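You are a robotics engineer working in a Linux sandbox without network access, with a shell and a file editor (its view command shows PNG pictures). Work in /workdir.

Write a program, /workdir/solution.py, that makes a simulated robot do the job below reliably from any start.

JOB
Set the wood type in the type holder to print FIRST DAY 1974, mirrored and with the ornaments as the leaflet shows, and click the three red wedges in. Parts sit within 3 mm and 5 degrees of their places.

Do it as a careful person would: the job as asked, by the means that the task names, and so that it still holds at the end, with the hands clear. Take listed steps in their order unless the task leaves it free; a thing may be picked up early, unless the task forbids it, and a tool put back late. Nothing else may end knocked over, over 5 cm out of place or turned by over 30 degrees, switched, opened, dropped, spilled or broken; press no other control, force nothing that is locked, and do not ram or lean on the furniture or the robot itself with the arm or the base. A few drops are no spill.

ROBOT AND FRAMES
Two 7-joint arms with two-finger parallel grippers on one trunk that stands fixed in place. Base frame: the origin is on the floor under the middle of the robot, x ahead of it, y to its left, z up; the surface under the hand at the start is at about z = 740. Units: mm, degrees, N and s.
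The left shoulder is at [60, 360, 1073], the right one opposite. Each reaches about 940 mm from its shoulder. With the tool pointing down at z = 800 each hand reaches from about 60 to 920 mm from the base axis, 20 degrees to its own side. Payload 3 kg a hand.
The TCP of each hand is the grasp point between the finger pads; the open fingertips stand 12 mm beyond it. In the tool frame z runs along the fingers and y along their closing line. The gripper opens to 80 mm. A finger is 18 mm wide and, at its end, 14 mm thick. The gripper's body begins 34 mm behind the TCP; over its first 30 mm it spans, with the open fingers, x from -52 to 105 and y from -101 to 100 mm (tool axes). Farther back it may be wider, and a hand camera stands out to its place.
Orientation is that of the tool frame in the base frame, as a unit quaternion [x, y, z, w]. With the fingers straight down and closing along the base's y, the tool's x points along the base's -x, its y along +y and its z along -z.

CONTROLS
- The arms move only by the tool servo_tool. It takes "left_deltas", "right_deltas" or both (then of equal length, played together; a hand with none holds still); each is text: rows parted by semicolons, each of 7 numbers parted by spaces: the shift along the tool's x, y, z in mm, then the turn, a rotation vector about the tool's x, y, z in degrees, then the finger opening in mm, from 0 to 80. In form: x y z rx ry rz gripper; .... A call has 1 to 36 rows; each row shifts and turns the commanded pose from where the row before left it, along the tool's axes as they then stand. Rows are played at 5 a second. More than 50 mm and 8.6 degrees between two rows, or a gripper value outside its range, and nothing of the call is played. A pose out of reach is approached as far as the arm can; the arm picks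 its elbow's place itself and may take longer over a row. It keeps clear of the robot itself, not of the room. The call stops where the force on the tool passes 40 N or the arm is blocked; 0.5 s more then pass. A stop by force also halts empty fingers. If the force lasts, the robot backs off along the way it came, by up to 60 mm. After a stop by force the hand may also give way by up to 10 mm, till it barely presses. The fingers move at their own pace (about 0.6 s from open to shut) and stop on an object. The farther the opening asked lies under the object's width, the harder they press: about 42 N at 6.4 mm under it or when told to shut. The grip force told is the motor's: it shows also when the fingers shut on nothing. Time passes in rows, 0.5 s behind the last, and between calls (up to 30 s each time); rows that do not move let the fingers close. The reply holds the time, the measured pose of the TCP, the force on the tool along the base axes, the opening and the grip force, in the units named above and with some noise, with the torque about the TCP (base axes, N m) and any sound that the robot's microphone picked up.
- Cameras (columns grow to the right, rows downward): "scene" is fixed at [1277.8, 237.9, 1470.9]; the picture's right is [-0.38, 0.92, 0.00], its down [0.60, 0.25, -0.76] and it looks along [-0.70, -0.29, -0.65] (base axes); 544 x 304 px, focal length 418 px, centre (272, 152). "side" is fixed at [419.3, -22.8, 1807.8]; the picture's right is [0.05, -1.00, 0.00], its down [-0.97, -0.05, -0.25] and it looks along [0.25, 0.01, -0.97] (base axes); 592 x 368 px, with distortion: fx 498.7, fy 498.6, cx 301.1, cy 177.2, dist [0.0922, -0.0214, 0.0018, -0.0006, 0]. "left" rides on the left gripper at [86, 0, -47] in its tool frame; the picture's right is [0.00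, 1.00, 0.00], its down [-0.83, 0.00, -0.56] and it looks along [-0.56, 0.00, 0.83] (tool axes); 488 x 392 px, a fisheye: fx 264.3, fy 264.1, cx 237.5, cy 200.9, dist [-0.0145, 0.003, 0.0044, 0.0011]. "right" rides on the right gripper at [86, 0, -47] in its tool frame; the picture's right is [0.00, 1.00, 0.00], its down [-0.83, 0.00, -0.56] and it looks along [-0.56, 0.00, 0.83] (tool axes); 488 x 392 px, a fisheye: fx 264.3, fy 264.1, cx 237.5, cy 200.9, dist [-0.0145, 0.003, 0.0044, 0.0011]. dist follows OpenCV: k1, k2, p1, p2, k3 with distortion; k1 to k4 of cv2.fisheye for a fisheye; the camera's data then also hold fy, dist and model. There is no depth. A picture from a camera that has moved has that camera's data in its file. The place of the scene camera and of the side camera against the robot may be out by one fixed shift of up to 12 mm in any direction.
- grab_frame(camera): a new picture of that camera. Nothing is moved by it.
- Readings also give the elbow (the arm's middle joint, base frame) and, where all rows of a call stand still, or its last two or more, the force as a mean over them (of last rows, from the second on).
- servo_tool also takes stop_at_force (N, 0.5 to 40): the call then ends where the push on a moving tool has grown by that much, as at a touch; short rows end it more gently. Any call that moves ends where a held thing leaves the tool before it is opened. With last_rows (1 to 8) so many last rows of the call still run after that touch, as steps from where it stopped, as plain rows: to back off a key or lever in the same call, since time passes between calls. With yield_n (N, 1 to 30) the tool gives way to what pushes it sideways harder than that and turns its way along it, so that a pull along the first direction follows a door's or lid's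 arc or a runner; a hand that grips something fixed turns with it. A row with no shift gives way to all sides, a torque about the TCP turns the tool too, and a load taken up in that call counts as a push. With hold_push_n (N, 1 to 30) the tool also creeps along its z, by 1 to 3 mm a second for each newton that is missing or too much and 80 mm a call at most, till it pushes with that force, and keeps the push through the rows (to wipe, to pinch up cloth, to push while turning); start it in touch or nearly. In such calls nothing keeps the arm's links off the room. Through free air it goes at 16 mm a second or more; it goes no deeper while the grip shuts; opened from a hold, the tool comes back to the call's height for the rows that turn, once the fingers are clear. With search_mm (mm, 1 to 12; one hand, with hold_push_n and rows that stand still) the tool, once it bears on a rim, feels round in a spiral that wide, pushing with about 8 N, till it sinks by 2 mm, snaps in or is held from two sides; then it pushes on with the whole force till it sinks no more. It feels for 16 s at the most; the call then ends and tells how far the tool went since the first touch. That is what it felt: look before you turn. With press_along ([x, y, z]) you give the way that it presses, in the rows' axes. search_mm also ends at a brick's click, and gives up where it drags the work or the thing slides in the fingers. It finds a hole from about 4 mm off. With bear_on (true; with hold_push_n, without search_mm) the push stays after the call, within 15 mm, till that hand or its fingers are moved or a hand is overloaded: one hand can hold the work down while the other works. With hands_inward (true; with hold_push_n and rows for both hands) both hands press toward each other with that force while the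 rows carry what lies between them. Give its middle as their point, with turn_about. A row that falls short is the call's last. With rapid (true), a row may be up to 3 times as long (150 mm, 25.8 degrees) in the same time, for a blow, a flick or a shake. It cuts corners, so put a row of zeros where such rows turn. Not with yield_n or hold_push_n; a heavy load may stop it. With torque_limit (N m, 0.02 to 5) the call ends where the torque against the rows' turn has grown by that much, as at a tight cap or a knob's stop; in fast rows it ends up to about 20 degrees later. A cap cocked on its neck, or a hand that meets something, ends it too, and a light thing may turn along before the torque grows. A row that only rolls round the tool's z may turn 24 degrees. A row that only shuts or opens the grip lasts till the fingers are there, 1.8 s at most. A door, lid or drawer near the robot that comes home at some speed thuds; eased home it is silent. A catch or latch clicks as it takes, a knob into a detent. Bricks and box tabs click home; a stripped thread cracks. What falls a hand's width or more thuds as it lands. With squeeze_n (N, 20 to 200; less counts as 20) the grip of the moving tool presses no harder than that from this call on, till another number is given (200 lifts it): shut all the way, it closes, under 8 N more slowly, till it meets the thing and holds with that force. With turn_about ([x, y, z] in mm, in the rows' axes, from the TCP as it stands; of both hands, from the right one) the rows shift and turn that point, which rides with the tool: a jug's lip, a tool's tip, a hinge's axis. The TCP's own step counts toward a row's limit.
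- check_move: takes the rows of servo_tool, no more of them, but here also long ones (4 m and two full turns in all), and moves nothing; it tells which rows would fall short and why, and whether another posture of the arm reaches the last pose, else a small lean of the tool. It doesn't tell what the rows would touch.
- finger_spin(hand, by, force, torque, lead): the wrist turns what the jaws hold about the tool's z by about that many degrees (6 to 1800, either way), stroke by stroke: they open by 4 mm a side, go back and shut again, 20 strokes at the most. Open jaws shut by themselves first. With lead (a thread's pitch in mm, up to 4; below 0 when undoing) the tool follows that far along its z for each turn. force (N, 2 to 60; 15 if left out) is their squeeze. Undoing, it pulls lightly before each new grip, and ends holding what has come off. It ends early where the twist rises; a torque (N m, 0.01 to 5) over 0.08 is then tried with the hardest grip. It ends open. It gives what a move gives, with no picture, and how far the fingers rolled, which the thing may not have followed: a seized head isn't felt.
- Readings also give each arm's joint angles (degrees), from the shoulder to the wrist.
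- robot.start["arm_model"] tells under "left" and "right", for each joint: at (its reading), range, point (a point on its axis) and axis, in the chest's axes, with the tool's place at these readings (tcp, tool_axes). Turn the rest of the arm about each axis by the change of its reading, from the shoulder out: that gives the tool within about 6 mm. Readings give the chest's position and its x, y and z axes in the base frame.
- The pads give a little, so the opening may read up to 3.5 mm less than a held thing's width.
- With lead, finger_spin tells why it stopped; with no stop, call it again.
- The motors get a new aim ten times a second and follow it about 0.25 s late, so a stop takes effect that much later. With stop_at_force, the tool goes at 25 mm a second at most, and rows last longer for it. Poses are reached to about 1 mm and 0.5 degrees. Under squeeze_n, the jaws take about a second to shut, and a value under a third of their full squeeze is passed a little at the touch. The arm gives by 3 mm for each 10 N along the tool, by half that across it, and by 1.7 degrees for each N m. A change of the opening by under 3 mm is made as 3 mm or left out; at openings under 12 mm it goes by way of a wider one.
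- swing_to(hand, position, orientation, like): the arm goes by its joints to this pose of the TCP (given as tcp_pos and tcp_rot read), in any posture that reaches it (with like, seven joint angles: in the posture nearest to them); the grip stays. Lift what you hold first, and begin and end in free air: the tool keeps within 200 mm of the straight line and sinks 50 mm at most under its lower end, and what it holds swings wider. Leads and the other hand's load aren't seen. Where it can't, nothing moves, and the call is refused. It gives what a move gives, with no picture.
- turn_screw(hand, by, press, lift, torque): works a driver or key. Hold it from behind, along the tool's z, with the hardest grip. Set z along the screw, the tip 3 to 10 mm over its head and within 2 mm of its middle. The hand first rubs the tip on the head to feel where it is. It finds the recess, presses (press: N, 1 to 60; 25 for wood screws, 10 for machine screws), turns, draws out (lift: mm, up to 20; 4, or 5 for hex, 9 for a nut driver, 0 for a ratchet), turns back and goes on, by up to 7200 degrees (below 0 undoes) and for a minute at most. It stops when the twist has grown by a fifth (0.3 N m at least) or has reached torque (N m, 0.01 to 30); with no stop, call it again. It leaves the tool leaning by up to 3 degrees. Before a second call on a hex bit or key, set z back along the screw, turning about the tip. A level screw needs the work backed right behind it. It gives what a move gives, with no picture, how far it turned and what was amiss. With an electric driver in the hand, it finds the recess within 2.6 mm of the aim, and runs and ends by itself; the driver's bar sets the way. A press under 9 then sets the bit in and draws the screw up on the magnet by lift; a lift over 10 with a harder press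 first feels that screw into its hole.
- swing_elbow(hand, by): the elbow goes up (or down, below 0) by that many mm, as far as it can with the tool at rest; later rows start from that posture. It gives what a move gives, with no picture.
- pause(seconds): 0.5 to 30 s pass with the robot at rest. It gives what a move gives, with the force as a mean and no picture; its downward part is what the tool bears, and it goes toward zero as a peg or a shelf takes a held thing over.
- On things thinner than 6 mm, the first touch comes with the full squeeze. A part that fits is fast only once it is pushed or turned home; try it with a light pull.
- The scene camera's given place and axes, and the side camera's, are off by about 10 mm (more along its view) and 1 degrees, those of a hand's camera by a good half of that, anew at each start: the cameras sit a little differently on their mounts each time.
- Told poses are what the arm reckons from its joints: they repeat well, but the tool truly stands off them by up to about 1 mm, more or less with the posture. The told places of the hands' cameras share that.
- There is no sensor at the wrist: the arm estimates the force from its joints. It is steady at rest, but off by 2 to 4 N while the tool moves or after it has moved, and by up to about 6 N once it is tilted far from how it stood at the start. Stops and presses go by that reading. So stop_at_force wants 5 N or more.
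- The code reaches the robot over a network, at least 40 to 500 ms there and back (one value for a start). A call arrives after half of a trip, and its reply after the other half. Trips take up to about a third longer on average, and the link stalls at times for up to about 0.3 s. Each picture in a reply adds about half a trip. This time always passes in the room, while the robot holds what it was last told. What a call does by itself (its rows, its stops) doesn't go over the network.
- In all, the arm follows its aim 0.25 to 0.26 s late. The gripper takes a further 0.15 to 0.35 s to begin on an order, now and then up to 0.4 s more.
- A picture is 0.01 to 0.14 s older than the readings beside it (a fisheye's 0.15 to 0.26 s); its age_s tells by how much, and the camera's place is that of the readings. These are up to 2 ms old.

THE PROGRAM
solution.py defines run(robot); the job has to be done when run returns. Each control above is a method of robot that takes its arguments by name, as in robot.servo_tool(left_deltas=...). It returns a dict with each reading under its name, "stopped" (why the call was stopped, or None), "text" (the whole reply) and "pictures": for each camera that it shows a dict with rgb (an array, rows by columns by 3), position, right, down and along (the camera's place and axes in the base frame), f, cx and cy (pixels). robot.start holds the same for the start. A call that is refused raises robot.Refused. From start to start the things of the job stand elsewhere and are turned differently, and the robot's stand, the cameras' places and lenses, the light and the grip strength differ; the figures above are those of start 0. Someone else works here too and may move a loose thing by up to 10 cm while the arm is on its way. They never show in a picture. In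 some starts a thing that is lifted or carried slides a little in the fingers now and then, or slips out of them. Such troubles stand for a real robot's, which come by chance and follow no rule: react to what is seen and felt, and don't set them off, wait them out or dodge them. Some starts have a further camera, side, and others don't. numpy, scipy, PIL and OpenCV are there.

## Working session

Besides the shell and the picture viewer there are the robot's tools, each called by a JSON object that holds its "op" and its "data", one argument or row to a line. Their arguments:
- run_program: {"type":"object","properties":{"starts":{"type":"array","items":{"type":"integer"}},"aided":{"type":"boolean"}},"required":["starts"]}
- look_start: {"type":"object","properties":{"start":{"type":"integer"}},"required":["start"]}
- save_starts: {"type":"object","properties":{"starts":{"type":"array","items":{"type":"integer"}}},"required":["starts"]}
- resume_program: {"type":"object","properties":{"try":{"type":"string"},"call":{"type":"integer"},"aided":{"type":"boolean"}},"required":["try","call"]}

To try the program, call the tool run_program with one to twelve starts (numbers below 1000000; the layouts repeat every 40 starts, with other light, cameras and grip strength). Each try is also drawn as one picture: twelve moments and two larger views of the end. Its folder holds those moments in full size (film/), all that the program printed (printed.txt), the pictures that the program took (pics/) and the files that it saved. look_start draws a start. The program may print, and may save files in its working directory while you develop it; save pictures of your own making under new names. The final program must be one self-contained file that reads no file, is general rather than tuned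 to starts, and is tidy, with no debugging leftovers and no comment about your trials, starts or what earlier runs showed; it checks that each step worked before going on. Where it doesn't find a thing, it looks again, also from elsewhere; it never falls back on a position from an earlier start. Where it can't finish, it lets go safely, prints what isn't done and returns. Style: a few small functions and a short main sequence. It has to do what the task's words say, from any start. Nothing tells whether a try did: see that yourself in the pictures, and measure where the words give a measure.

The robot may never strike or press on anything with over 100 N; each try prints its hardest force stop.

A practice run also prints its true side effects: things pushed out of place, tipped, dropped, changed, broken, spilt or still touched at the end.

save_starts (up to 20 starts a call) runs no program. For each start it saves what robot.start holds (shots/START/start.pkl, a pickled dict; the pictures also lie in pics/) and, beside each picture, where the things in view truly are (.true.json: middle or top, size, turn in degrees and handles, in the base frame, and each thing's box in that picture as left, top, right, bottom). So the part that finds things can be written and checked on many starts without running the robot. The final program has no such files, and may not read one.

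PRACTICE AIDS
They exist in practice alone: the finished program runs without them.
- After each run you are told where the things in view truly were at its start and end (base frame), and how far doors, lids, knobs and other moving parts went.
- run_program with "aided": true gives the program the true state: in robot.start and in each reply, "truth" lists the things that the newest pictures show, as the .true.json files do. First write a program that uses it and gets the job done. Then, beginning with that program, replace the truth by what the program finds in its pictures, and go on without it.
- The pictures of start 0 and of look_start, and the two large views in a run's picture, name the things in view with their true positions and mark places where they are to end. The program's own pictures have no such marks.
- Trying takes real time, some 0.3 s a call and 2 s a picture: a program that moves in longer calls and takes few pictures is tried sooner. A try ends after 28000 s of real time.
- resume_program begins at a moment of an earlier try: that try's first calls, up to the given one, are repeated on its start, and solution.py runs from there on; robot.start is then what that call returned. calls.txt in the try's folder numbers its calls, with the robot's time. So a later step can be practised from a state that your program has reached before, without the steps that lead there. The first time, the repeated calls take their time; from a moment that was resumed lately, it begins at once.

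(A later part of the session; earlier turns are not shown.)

View /workdir/view/ends.png

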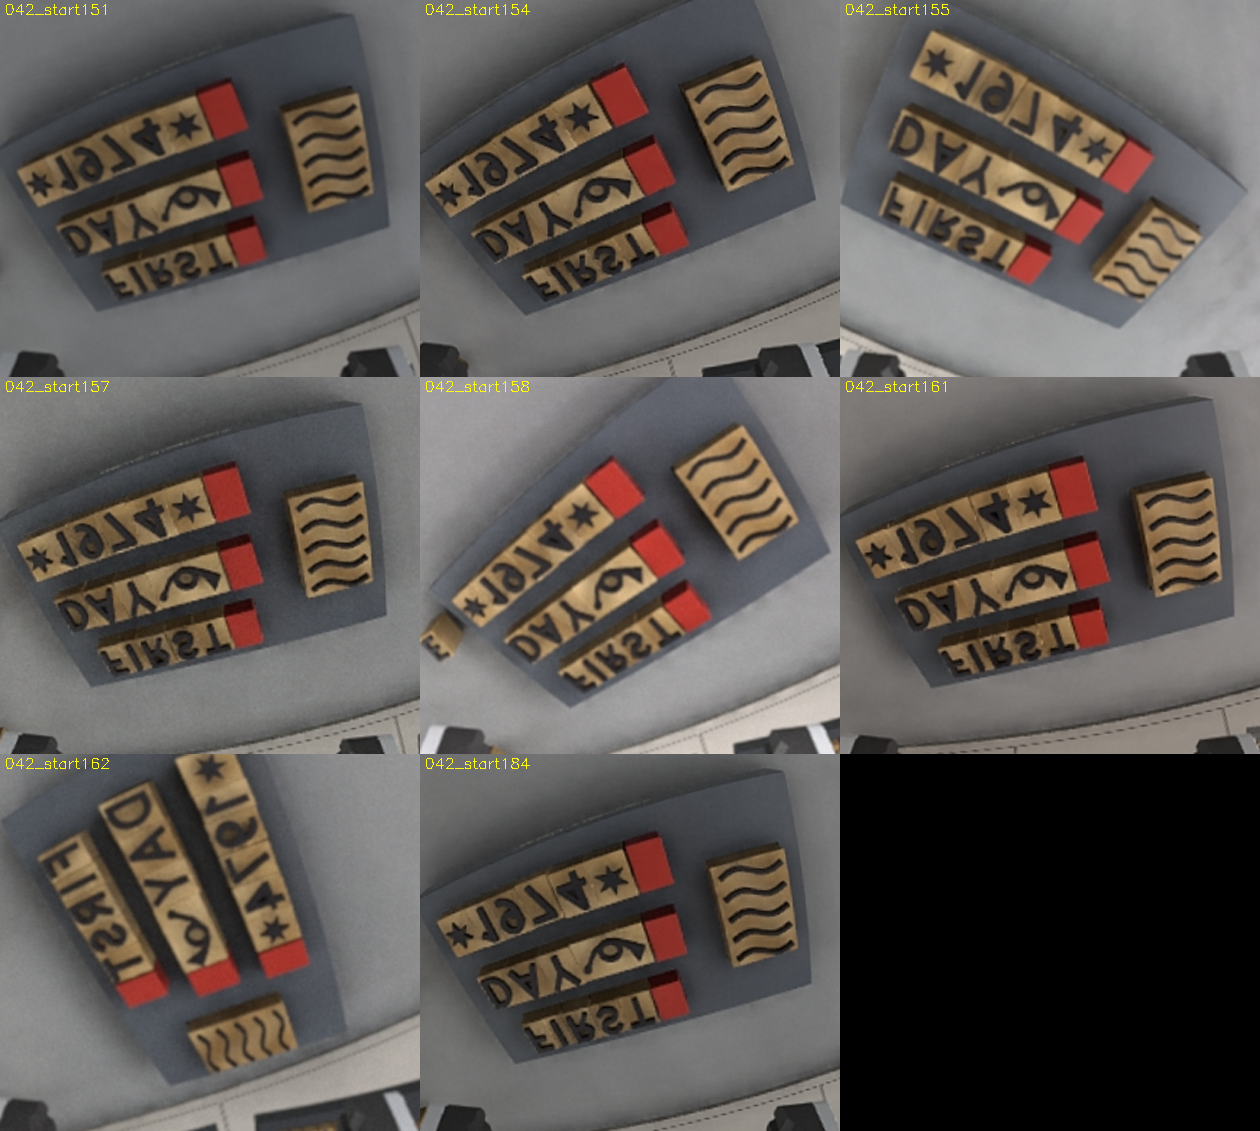

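```bash
cd /workdir/runs; awk '$1>=596 && $1<=662' 042_start157/debug.txt | cut -c1-150 | grep -v "view\|holder" | head -30; echo; awk '$1>=1362 && $1<=1400' 042_start157/debug.txt | cut -c1-150 | grep -v "view"
```

```text
 596   move l [611.75  90.73 781.4 ] hd -116 err [-0.25 -0.13  1.  ] w 29.6 F [-1.   1.9 -0.2] t 441.10  
 597   move l [611.5  90.6 768.2] hd -117 err [ 0.1 -0.7 -0.4] w 29.6 F [-0.2  1.3  1.1] t 442.50 {'stop_at_force': 8} 
 599   move l [611.6  89.9 767.8] hd -117 err [ 0.   0.  -0.1] w 19.5 F [-0.3  1.4  1. ] t 444.20  
 600   move l [611.69  89.76 810.  ] hd -117 err [-0.09  0.44  0.5 ] w 19.5 F [-0.6 -0.8 -0.7] t 445.40  
 600 aim 0.45 drop 8.95
 602   move l [691.65  43.98 810.  ] hd -90 err [ 0.35  0.42 -0.6 ] w 19.5 F [-0.6  0.1  0. ] t 447.30  
 603 hold 1 change [0.27 0.43 0.  ] [0. 0. 0.] misfit 0.04
 603 hold 1 change [ 1.21  0.55 -0.8 ] [-0.  -1.1 -0. ] misfit 0.05
 603 aim 0.45 drop 8.92
 606   move l [691.3   96.01 804.73] hd -90 err [0.1  0.49 0.37] w 19.5 F [-0.1  1.1  0.4] t 449.70  
 608   move l [691.4   96.5  786.65] hd -90 err [ 0.1  -0.7   2.15] w 19.5 F [-0.9  0.2  0.8] t 452.50 {'stop_at_force': 5} ["stopped in row 11 (left 
 608 RIM 11.07
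 619   move l [691.5  95.8 788.8] hd -90 err [ -1.4  -2.2 -10.8] w 19.5 F [-1.3  0.4  1.3] t 458.70 {'hold_push_n': 6, 'search_mm': 3} ['the left tool
 622   move l [690.1   93.6  786.65] hd -90 err [ 0.3  -0.2   0.25] w 19.5 F [-1.2  0.5 -1.5] t 460.50 {'stop_at_force': 5} 
 624   move l [690.39  90.71 786.65] hd -90 err [ 0.01  0.19 -0.55] w 19.5 F [-0.2 -0.1 -0.7] t 462.00 {'stop_at_force': 7} 
 624 slid to -0.19 z -0.55
 625   move l [690.4  90.9 786.1] hd -90 err [0. 0. 0.] w 23.7 F [-0.2 -0.1 -0.4] t 463.20  
 626   move l [690.4  90.9 810. ] hd -90 err [-0.1  0.5 -0.3] w 23.7 F [-0.4  0.7 -1.1] t 464.30  
 628   move l [691.06  43.75 810.  ] hd -90 err [-0.56 -0.25 -0.1 ] w 23.7 F [-0.7  1.2 -0.2] t 466.00  
 629 seat 1 [-0.33  0.21  0.  ] yaw -0.70 misfit 0.29
 633   move l [718.89  82.22 830.  ] hd -23 err [ 0.51 -0.52 -0.1 ] w 79.6 F [-2.  -0.3  0. ] t 470.30  
 637   move l [675.34  68.78 830.  ] hd -123 err [0.26 0.52 0.1 ] w 79.6 F [-0.5  0.4  1.1] t 474.10  
 642   move l [707.62 118.76 830.  ] hd 57 err [ 0.58 -0.56  0.6 ] w 79.6 F [-1.5 -0.1  0.3] t 480.10  
 659 examined 1 [692.61  92.43 760.2 ] yaw 88.1 up 1.00 misfit 0.28

1362 holder [725.14 139.89 762.26] yaw -90.32 tilt [ 0.02 -0.04] share 0.97
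1363 hold wedge change [ 0.61  0.33 -0.  ] [-0.  0. -0.] misfit 0.07
1363 hold wedge change [-0.07  0.32  0.48] [ 0.   -1.63 -0.  ] misfit 0.05
1363 aim 0.47 drop 8.23
1365   move l [724.92 158.7  805.06] hd -90 err [ 0.18  0.2  -0.06] w 19.5 F [-1.7  1.   1.2] t 1048.60  
1367   move l [725.1  158.9  786.28] hd -90 err [ 0.3  -0.1  14.82] w 19.5 F [-1.5 -0.4  0.8] t 1050.20 {'stop_at_force': 5} ["stopped in row 5 (left 
1368   move l [725.4  158.8  786.28] hd -90 err [ 0.3   0.   14.82] w 19.5 F [-1.3  0.3  0.9] t 1051.50 {'stop_at_force': 5} ["stopped in row 3 (left 
1370   move l [725.7  158.8  786.28] hd -90 err [ 0.1   0.1  14.72] w 19.5 F [-1.8  0.3  0.6] t 1052.70 {'stop_at_force': 5} ["stopped in row 3 (left 
1370 SETBACK the part doesn't go into its pocket
1373   move l [725.34 158.99 810.  ] hd -90 err [ 0.06 -0.39  0.  ] w 19.5 F [-2.1 -0.4 -0.6] t 1055.40  
1373 aim 0.47 drop 8.23
1375   move l [724.66 112.4  810.  ] hd -90 err [-0.46 -0.   -0.1 ] w 19.5 F [-2.1  0.8  0.4] t 1056.90  
1376 holder [725.14 139.74 762.17] yaw -90.30 tilt [ 0.03 -0.04] share 1.00
1376 hold wedge change [-0.05  0.    0.  ] [ 0.  0. -0.] misfit 0.06
1376 hold wedge change [-0.64 -0.01  0.44] [ 0.   -1.65 -0.  ] misfit 0.05
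1376 aim 0.47 drop 8.23
1378   move l [724.92 158.61 804.95] hd -90 err [ 0.38 -0.11 -0.15] w 19.5 F [-0.9  0.4 -0.3] t 1059.20  
1381   move l [725.3  158.5  786.19] hd -90 err [ 0.2  -0.1  14.91] w 19.5 F [-0.7  0.4  0.1] t 1060.80 {'stop_at_force': 5} ["stopped in row 5 (left 
1383   move l [725.5  158.4  786.19] hd -90 err [ 0.3   0.   14.91] w 19.5 F [-0.9 -0.7  0.1] t 1062.00 {'stop_at_force': 5} ["stopped in row 3 (left 
1385   move l [725.8  158.4  786.19] hd -90 err [-0.3   0.   14.91] w 19.5 F [-0.8  0.2 -0.1] t 1063.30 {'stop_at_force': 5} ["stopped in row 3 (left 
1385 SETBACK the part doesn't go into its pocket
1389   move l [725.53 158.47 810.  ] hd -90 err [-0.23  0.23 -0.2 ] w 19.5 F [-0.9 -0.6 -0.8] t 1066.00  
1393   move l [559.77  59.39 810.  ] hd -80 err [0.33 0.01 0.7 ] w 19.5 F [-0.6  0.9  0.9] t 1069.00  
1394 hold wedge change [ 0.07 -0.01 -0.  ] [-0. -0. -0.] misfit 0.05
1394 hold wedge change [-0.77 -0.04  0.69] [ 0.   -1.19 -0.  ] misfit 0.04
1394 put down [560.  60. 740.] tilt 0.00 tool tilt 0.00
1397   move l [559.77  59.39 772.8 ] hd -80 err [-0.47 -0.09 -0.3 ] w 19.5 F [-1.4  0.9  0.2] t 1071.80 {'stop_at_force': 8} 
1399   move l [559.3  59.3 765.8] hd -80 err [ 0.2 -0.3  2.2] w 19.5 F [-1.4 -0.1  1.7] t 1073.80 {'stop_at_force': 5} ["stopped in row 7 (left hand):
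```

```bash
cd /workdir; ls; ls dev dev/parts; wc -l dev/parts/*; cp -r dev/parts dev/parts_042; cat dev/final.sh dev/build.sh; ls runs | tail -20
```

```text
dev
pics
runs
shots
solution.py
start0
view
dev:
__pycache__
ba.pkl
build.sh
cal0.pkl
cal_12.pkl
cal_16.pkl
cal_32.pkl
cal_33.pkl
cal_5.pkl
chaos.sh
cont.sh
core.py
dbg.py
dv.py
e1.py
e2.py
e3.py
e4.py
ed.py
ends.py
exp
exp.sh
final.sh
fits0.pkl
fits1.pkl
geo.py
kick.py
layouts.pkl
mv.py
p1.py
p2.py
p3.py
p4.py
parts
parts_020
parts_024
parts_028
parts_030
parts_034
rep.sh
sheet.py
summ.py
t1.py
t10.py
t11.py
t12.py
t13.py
t14.py
t15.py
t16.py
t17.py
t18.py
t19.py
t2.py
t20.py
t21.py
t22.py
t3.py
t30.py
t31.py
t32.py
t33.py
t34.py
t35.py
t4.py
t40.py
t41.py
t42.py
t43.py
t44.py
t45.py
t46.py
t47.py
t48.py
t5.py
t50.py
t51.py
t52.py
t53.py
t54.py
t55.py
t56.py
t57.py
t6.py
t60.py
t61.py
t62.py
t63.py
t64.py
t65.py
t66.py
t67.py
t68.py
t69.py
t7.py
t70.py
t71.py
t72.py
t73.py
t74.py
t75.py
t8.py
t80.py
t81.py
t82.py
t9.py

dev/parts:
a_things.py
b_view.py
c_find.py
d_parts.py
e_hand.py
f_scene.py
g_plan.py
h_job.py
  215 dev/parts/a_things.py
  190 dev/parts/b_view.py
  174 dev/parts/c_find.py
   92 dev/parts/d_parts.py
  193 dev/parts/e_hand.py
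  333 dev/parts/f_scene.py
  197 dev/parts/g_plan.py
  387 dev/parts/h_job.py
 1781 total
#!/bin/sh
cat /workdir/dev/parts/[a-z]_*.py | grep -v '# DEBUG$' > /workdir/solution.py
python -m pyflakes /workdir/solution.py 2>/dev/null; grep -n 'LOG\|DEBUG' /workdir/solution.py; awk 'length>120{print FILENAME":"FNR": "length}' /workdir/solution.py; wc -l /workdir/solution.py
#!/bin/sh
cat /workdir/dev/parts/[a-z]_*.py > /workdir/dev/core.py; cp /workdir/dev/core.py /workdir/solution.py
034_start144
034_start146
035_start144
036_start144
037_start144
038_start144
039_start139
040_start144
041_start147
041_start148
041_start150
041_start186
042_start151
042_start154
042_start155
042_start157
042_start158
042_start161
042_start162
042_start184
```

```bash
cd /workdir/dev/parts; cat a_things.py b_view.py
```

```text
"""Set FIRST DAY 1974 in wood type, mirrored, in the type holder and click the three wedges in.

Lengths are in mm, angles in degrees, poses are 4 x 4 matrices in the base frame. A part's own frame has its
origin in the middle of its foot, x along the row and z up to its face.
"""
from contextlib import suppress
from dataclasses import dataclass, field
from functools import cached_property, lru_cache
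from itertools import product

import cv2
import numpy as np
from scipy.ndimage import gaussian_filter1d
from scipy.optimize import differential_evolution, least_squares, minimize
from scipy.spatial import KDTree
from scipy.spatial.transform import Rotation
import sys; sys.path.insert(0, '/workdir/dev'); from dbg import LOG  # DEBUG

# ---------------------------------------------------------------- what the things look like

TABLE = 740.0
RIM, FLOOR = TABLE + 22, TABLE + 10
BODY, FACE = 20.4, 23.0
STROKE, ROUNDING = 2.8, 0.3

# Width along the row, depth across it and the strokes of the face, mirrored as they are cut.
KINDS = {
    "F": (13.0, 20.6, "3 -7.4 3 7.2 -3.6 7.2; 3 .2 -2.4 .2"),
    "I": (10.0, 20.6, "0 -7.4 0 7.4"),
    "R": (14.9, 20.6, "3.8 -7.3 3.8 7.1 -.9 7.1 -2.9 6 -4 3.4 -3.2 .6 -.6 -.4 3.8 -.4; -.3 -1 -4.2 -7.3"),
    "S": (14.4, 20.6, "-3.5 4.9 -1.2 6.9 2.2 6.5 3.8 3.7 2.8 1 -2.8 -1 -3.8 -3.7 -2.2 -6.5 1.2 -6.9 3.5 -4.9"),
    "T": (15.6, 20.6, "-5.2 7.3 5.2 7.3; 0 7.3 0 -7.3"),
    "D": (16.0, 20.6, "4.4 -7.3 4.4 7.3 0 7.1 -2.6 5.8 -4.5 2.2 -4.5 -2.2 -2.6 -5.8 0 -7.1 4.4 -7.3"),
    "A": (17.2, 20.6, "-5.5 -7.5 0 7.4 5.5 -7.5; -3.5 -2.9 3.5 -2.9"),
    "Y": (16.4, 20.6, "-4.9 7.3 0 -.2 4.9 7.3; 0 -.2 0 -7.3"),
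    "1": (11.6, 20.6, "-1.7 -7.3 -1.7 7.5 2.2 4.5"),
    "9": (14.0, 20.6, "-4.1 3.1 -2.8 6 0 7.3 2.8 6 4 3.1 2.8 .2 0 -1.4 -2.8 .2 -4.1 3.1 -3.6 -2 -1.6 -5.8 1.9 -7.2"),
    "7": (14.2, 20.6, "4.1 7.2 -4.3 7.2 1.4 -7.2"),
    "4": (16.0, 20.6, "-2.2 -7.2 -2.2 7.4 5 -3 -4.7 -3"),
    "star": (16.2, 20.6, "0 6.7 1.5 2.6 5.9 3.4 3 0 5.9 -3.4 1.5 -2.6 0 -6.7 -1.5 -2.6 -5.9 -3.4 -3 0 -5.9 3.4 -1.5 2.6"),
    "horn": (33.0, 20.6, "-12.4 1 -8 -3.1 -4 -5.6 0 -6.9 4 -5.4 8 -2.5 13.2 3.6; -13.3 .6 -10.9 4.8 -10.3 0;"
                         "0 -6.9 -4.3 -4.8 -4 -.5 0 1.5 4 -.5 4.3 -4.8 0 -6.9"),
    "waves": (33.0, 50.5, ""),
    "wedge": (14.0, 20.6, ""),
    "E": (13.5, 20.6, "-3.5 -7.3 3.3 -7.3 3.3 7.3 -3.5 7.3; 3.3 0 -2.3 0"),
    "L": (12.6, 20.6, "3 7.3 3 -7.3 -3.5 -7.3"),
    "2": (14.7, 20.6, "4 4.4 1.4 7 -1.5 6.9 -3.7 4.5 -3.2 1.7 4.2 -7.2 -4.2 -7.2"),
}
SAME_BOTH_WAYS = {"I", "S", "star", "waves", "wedge"}
WEDGE_HEIGHT, WEDGE_FOOT, WEDGE_TAPER = 20.7, (8.0, 18.8), 8.3

# The holder seen from above: its outline and its pockets as middle x, middle y, length, width.
OUTLINE = (0.0, 0.0, 175.6, 111.3)
POCKETS = [(22.7, 33.4, 83.75, 21.75), (22.7, 0.0, 97.9, 21.75), (22.7, -33.4, 103.9, 21.75), (-61.4, 0.0, 34.2, 51.3)]
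EDGE = -1.1  # where its edges show, against its top
# What the leaflet puts into each pocket, from its right end on; a wedge closes each of the three rows.
LINES = [["F", "I", "R", "S", "T"], ["D", "A", "Y", "horn"], ["star", "1", "9", "7", "4", "star"], ["waves"]]

# Leaflets are A3 sheets that lean back. Their dark and their grey pictures, as corners leftward and upward of the
# middle of the foot: first the job's leaflet, then that of the neighbouring kit.
SHEET, LEAN = (420.0, 297.0), 30.0
LEAFLETS = [
    ("186 222 105 210 114 160 194 172; 80 118 -43 100 -30 24 94 44; -58 108 -196 108 -196 20 -58 20",
     "98 207 3 194 13 141 100 141; -14 221 -96 208 -88 159 -6 172; -114 221 -196 208 -188 158 -106 170;"
     "188 91 106 78 115 28 196 41"),
    ("199 191 176 208 107 180 128 162; 93 66 66 87 -42 49 -11 24; -57 93 -194 93 -194 36 -57 36",
     "96 191 74 208 6 180 25 162; -5 191 -27 208 -95 180 -76 162; -105 191 -127 208 -195 180 -176 162;"
     "199 48 176 64 107 36 128 19"),
]


def numbers(text):
    """Point lists from text: x y x y ..., parted by semicolons."""
    return [np.array(part.split(), float).reshape(-1, 2) for part in text.split(";") if part.strip()]


def grid(*ranges):
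    """All combinations of the given x, y and z values, as an array of points."""
    return np.stack(np.meshgrid(*ranges, indexing="ij"), axis=-1).squeeze().astype(float)


def rectangle(x, y, length, width, z=0.0):
    return np.array([[x + i * length / 2, y + j * width / 2, z] for i, j in ((-1, -1), (1, -1), (1, 1), (-1, 1))])


def radius_of(kind):
    return np.linalg.norm([*KINDS[kind][:2], FACE + 3]) / 2


@lru_cache(None)
def solid(kind):
    """Corners of a part's body and its faces as lists of corner numbers, anticlockwise from outside."""
    size = np.subtract(KINDS[kind][:2], ROUNDING)
    levels = [(size, 0), (size, BODY)]
    if kind == "wedge":
        levels = [(WEDGE_FOOT, 0), (size, WEDGE_TAPER), (size, WEDGE_HEIGHT)]
    corners = np.vstack([rectangle(0, 0, *extent, z) for extent, z in levels])
    last = len(corners) - 4
    sides = [[k + i, k + (i + 1) % 4, k + 4 + (i + 1) % 4, k + 4 + i] for k in range(0, last, 4) for i in range(4)]
    return corners, np.array([[last, last + 1, last + 2, last + 3], [3, 2, 1, 0]] + sides)


@lru_cache(None)
def glyph(kind):
    """The raised face as a bitmap of 8 px a mm, and the matrix that takes its pixels to the part's x, y."""
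    width, depth, text = KINDS[kind]
    strokes, thickness = numbers(text), STROKE
    if kind == "waves":
        x = np.linspace(-13.5, 13.5, 25)
        strokes, thickness = [np.c_[x, y - 2.1 * np.sin(x * np.pi / 14)] for y in (-20, -10, 0, 10, 20)], 1.8
    bitmap = np.zeros((int(depth * 8), int(width * 8)), np.uint8)
    middle = (np.array(bitmap.shape[::-1]) - 1) / 2
    lines = [np.int32((stroke * 8 + middle) * 16) for stroke in strokes]
    if kind == "star":
        cv2.fillPoly(bitmap, lines, 255, shift=4)
    else:
        cv2.polylines(bitmap, lines, False, 255, round(thickness * 8), shift=4)
    return bitmap, np.array([[1 / 8, 0, -middle[0] / 8], [0, 1 / 8, -middle[1] / 8], [0, 0, 1]])


# ---------------------------------------------------------------- poses


def pose(position=(0, 0, 0), turn=(0, 0, 0)):
    """A pose from a position and a rotation vector."""
    matrix = np.eye(4)
    matrix[:3, :3] = cv2.Rodrigues(np.radians(np.array(turn, float)))[0]
    matrix[:3, 3] = position
    return matrix


def upright(x, y, z, yaw):
    return pose((x, y, z), (0, 0, yaw))


def shifted(matrix, shift):
    return pose(shift) @ matrix


def inverse(matrix):
    return np.linalg.inv(matrix)


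def apply(matrix, points):
    return np.asarray(points, float) @ matrix[:3, :3].T + matrix[:3, 3]


def turn_of(matrix):
    return Rotation.from_matrix(matrix[:3, :3]).as_rotvec(degrees=True)


def angle_between(a, b):
    return float(np.linalg.norm(turn_of(inverse(a) @ b)))


def yaw_of(matrix):
    return np.degrees(np.arctan2(matrix[1, 0], matrix[0, 0]))


def tilt_of(matrix):
    return np.degrees(np.arccos(np.clip(matrix[2, 2], -1, 1)))


def wrapped(angle, period=360):
    return (angle + period / 2) % period - period / 2


def unit(vector):
    return vector / np.linalg.norm(vector, axis=-1, keepdims=True)


def apart(a, b):
    """Distance between two points, seen from above."""
    return float(np.hypot(a[0] - b[0], a[1] - b[1]))


@dataclass(eq=False)
class Part:
    kind: str
    pose: np.ndarray
    misfit: float = 0.0
    seated: bool = False
    sure: bool = False
    rivals: dict = field(default_factory=dict)

    @property
    def middle(self):
        return apply(self.pose, (0, 0, BODY / 2))

    @property
    def corners(self):
        size, height = KINDS[self.kind][:2], WEDGE_HEIGHT if self.kind == "wedge" else FACE
        return apply(self.pose, np.vstack([rectangle(0, 0, *size), rectangle(0, 0, *size, height)]))

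    @property
    def level(self):
        return self.corners[:, 2].min()

    @property
    def stands(self):
        return tilt_of(self.pose) < 12


def on_level(kind, at, z):
    """A part's pose, raised or lowered till the part touches this level."""
    return shifted(at, (0, 0, z - Part(kind, at).level))


@lru_cache(None)
def rests(kind):
    """The poses in which a part can rest at the origin: standing, on each of its sides, and on its face."""
    turns = [(0, 0, 0), (0, 90, 0), (0, -90, 0), (90, 0, 0), (-90, 0, 0), (180, 0, 0)]
    return [on_level(kind, pose(turn=turn) @ pose((0, 0, -BODY / 2)), 0) for turn in turns]


# ---------------------------------------------------------------- pictures


class View:
    """A picture of a hand camera, with the camera's true mount taken into account."""

    def __init__(self, picture, camera, tool, opening=80.0):
        self.picture, self.camera, self.tool, self.opening = picture, camera, tool, opening
        left, _, right = np.linalg.svd(np.array([picture[axis] for axis in ("right", "down", "along")], float).T)
        self.told = pose(tool[:3, 3])
        self.told[:3, :3] = left @ right
        if camera.mount is None:
            camera.mount = pose(apply(inverse(self.told), picture["position"]))
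        self.focal = np.array([picture["f"], picture.get("fy", picture["f"])])
        self.centre = np.array([picture["cx"], picture["cy"]])
        rgb = np.asarray(picture["rgb"], np.float32)
        if camera.balance is None:
            grey = np.median(rgb[20:200, 100:-100].reshape(-1, 3), axis=0)
            camera.balance = np.float32(grey.mean() / grey)
        glare = np.clip((rgb.min(axis=2, keepdims=True) - 215) / 30, 0, 1)
        red, green, blue = np.moveaxis(rgb * (camera.balance * (1 - glare) + glare), 2, 0)
        self.grey = (red + green + blue) / 3
        self.wood = np.maximum(np.minimum(red - blue, 3 * (green - blue)), 0)
        self.red = np.maximum(red - green - 1.2 * np.maximum(green - blue, 0), 0)

    @property
    def pose(self):
        return self.told @ self.camera.mount

    @property
    def eye(self):
        return self.pose[:3, 3]

    def bent(self, angle):
        return angle * np.polyval([*self.picture["dist"][::-1], 1], angle ** 2)

    def project(self, points):
        at = self.pose
        local = (np.asarray(points, float) - at[:3, 3]) @ at[:3, :3]
        radius = np.hypot(local[..., :1], local[..., 1:2]) + 1e-9
        return local[..., :2] * self.bent(np.arctan2(radius, local[..., 2:])) / radius * self.focal + self.centre

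    @cached_property
    def clear(self):
        """1 where the picture shows the room, 0 outside the lens and on the hand's own fingers."""
        mask = np.zeros(self.grey.shape, np.float32)
        cv2.circle(mask, np.int32(self.centre).tolist(), int(self.focal[0]), 1, -1)
        mask[[0, -1]] = mask[:, [0, -1]] = 0
        for side, (low, high) in product((1, -1), FINGER_OUTLINES):
            corners = np.array(list(product(*zip(low, high)))) + (0, self.opening / 2, 0)
            outline = self.project(apply(self.tool, corners * (1, side, 1)))
            cv2.fillConvexPoly(mask, cv2.convexHull(np.int32(outline)), 0)
        return mask

    def sample(self, image, points):
        """The image's values where these points (rows by columns by 3) appear."""
        return cv2.remap(image, np.float32(self.project(points)), None, cv2.INTER_LINEAR)

    def shows(self, points):
        return bool(self.sample(self.clear, np.reshape(points, (1, -1, 3))).min() > 0.5)

    def colour_of(self, kind):
        return self.red if kind == "wedge" else self.wood


FINGER_OUTLINES = [((-10, -1, -10), (10, 15, 13)), ((-12, 7, -40), (12, 28, -8)), ((-33, -40, -60), (33, 80, -33))]


class Patch:
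    """A small undistorted cut-out of a view round a point, onto which parts can be drawn for comparison."""

    FINE = 3

    def __init__(self, view, point, radius):
        self.view, self.eye = view, view.eye
        along = unit(point - self.eye)
        right = unit(np.cross(view.pose[:3, 1], along))
        axes = np.array([right, np.cross(along, right), along])
        self.scale = min(view.focal[0] / np.linalg.norm(point - self.eye), 48 / radius)
        focal = self.scale * np.linalg.norm(point - self.eye)
        self.size = 2 * int(radius * self.scale + 3)
        steps = (np.arange(self.size) - (self.size - 1) / 2) / focal
        self.points = self.eye + along + steps[None, :, None] * axes[0] + steps[:, None, None] * axes[1]
        middle = (self.size * self.FINE - 1) / 2
        lens = np.array([[focal * self.FINE, 0, middle], [0, focal * self.FINE, middle], [0, 0, 1]])
        self.matrix = lens @ np.c_[axes, -axes @ self.eye]

    def read(self, image):
        return self.view.sample(image, self.points)

    def canvas(self):
        return np.zeros((self.size * self.FINE,) * 2, np.uint8)

    def outline(self, points):
        image = points @ self.matrix[:, :3].T + self.matrix[:, 3]
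        return np.int32(np.clip(image[:, :2] / np.maximum(image[:, 2:], 1), -4000, 4000) * 16)

    def shrunk(self, canvas):
        small = cv2.resize(canvas, (self.size,) * 2, interpolation=cv2.INTER_AREA)
        return cv2.GaussianBlur(np.float32(small) / 255, (5, 5), 0.7)

    def silhouette(self, points):
        return self.shrunk(cv2.fillConvexPoly(self.canvas(), cv2.convexHull(self.outline(points)), 255, shift=4)) > 0.3

    def draw(self, kind, at):
        """How much of each pixel every face of the part covers with its own colour."""
        corners, faces = solid(kind)
        corners = apply(at, corners)
        normals = np.cross(corners[faces[:, 1]] - corners[faces[:, 0]], corners[faces[:, 2]] - corners[faces[:, 1]])
        facing = faces[np.einsum("ij,ij->i", normals, self.eye - corners[faces[:, 0]]) > 0]
        outline, labels = self.outline(corners), self.canvas()
        for number, face in enumerate(facing):
            cv2.fillConvexPoly(labels, outline[face], number + 1, shift=4)
        if kind != "wedge" and apply(inverse(at), self.eye)[2] > BODY:
            bitmap, to_part = glyph(kind)
            for z in (BODY, (BODY + FACE) / 2, FACE):
                warp = self.matrix @ at @ np.array([[1, 0, 0], [0, 1, 0], [0, 0, z], [0, 0, 1]]) @ to_part
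                labels[cv2.warpPerspective(bitmap, warp, labels.shape, flags=cv2.INTER_NEAREST) > 0] = 0
        return np.array([self.shrunk(cv2.compare(labels, n + 1, cv2.CMP_EQ)) for n in range(max(len(facing), 1))])


class Sighting:
    """The pixels of one view that tell about one part: its own and those close round it, but no other part's."""

    def __init__(self, view, part, others=(), margin=4.0):
        self.patch = patch = Patch(view, part.middle, radius_of(part.kind) + margin)
        self.colour = patch.read(view.colour_of(part.kind))
        corners = part.corners
        if part.seated:
            corners[:, 2] = np.maximum(corners[:, 2], RIM + 1)
        own = np.uint8(patch.silhouette(corners))
        depth = cv2.distanceTransform(own, cv2.DIST_L2, 3) - cv2.distanceTransform(1 - own, cv2.DIST_L2, 3)
        self.used = (depth > -margin * patch.scale - 1) & (patch.read(view.clear) > 0.9)
        self.used &= (own > 0) | ~patch.silhouette(part.corners)
        distance = np.linalg.norm(part.middle - patch.eye)
        for other in others:
            if unit(other.middle - patch.eye) @ unit(part.middle - patch.eye) > np.cos(75 / distance):
                covered = cv2.dilate(np.uint8(patch.silhouette(other.corners)), np.ones((5, 5))) > 0
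                behind = np.linalg.norm(other.middle - patch.eye) > distance
                self.used &= ~(covered & (depth < 2)) if behind else ~covered
        self.seen = float(self.used[depth > 0].mean()) if own.any() else 0.0
        self.blank = not self.used.any() or self.colour[self.used].std() < 4

    def errors(self, kind, at):
        """What the drawn part leaves unexplained in the picture, with free shading and sharpness."""
        faces = self.patch.draw(kind, at)
        whole, colour = faces.sum(axis=0), self.colour[self.used]
        rows, columns = np.indices(whole.shape) / self.patch.size - 0.5
        blur = cv2.GaussianBlur(whole, (0, 0), 1.2) - whole
        terms = np.vstack([[np.ones_like(whole), whole, blur, whole * rows, whole * columns], faces])[:, self.used]
        gains = np.linalg.solve(terms @ terms.T + np.diag([1e-3, 1e-3, 0.3, 1, 1] + [3.0] * len(faces)), terms @ colour)
        return (colour - gains @ terms * (gains[1] > 0) + self.blank * 5) / (2 * colour.std() + 1)


FREE = np.diag([1, 1, 1, 4, 4, 4.0])
ON_LEVEL = FREE[[0, 1, 5]]
GOOD_FIT = 0.23


def nudged(at, step):
    """A part's pose after a small shift and turn about its middle, both along the base's axes."""
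    middle = apply(at, (0, 0, BODY / 2))
    return pose(middle + step[:3], step[3:]) @ pose(-middle) @ at


def fit_part(views, part, others=(), freedoms=ON_LEVEL, rounds=6):
    """The part moved along the given freedoms to where its drawing matches the views best."""
    at, misfit = part.pose, 9.0
    for number in range(rounds):
        if number % 3 == 0:
            guess = Part(part.kind, at, seated=part.seated)
            sightings = [Sighting(view, guess, [other for other in others if other is not part]) for view in views]
            sightings = [sighting for sighting in sightings if sighting.seen > 0.3]
            if all(sighting.blank for sighting in sightings):
                return Part(part.kind, at, 9.0, part.seated)
            probe = (1.0 if number == 0 else 0.5) / min(sighting.patch.scale for sighting in sightings)

        def errors(amounts):
            return np.concatenate([s.errors(part.kind, nudged(at, amounts @ freedoms)) for s in sightings])

        now = errors(np.zeros(len(freedoms)))
        slopes = np.array([errors(step) - errors(-step) for step in np.eye(len(freedoms)) * probe]) / (2 * probe)
        weighted = slopes / np.hypot(1, now / 0.25)
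        step = -np.linalg.solve(weighted @ slopes.T + 0.3 * np.eye(len(freedoms)), weighted @ now)
        trials = {k: float(np.sqrt(np.mean(errors(np.clip(k * step, -3, 3)) ** 2))) for k in (0.5, 1, 2)}
        best = min(trials, key=trials.get)
        at, misfit = nudged(at, np.clip(best * step, -3, 3) @ freedoms), trials[best]
    return Part(part.kind, at, misfit, part.seated)
```

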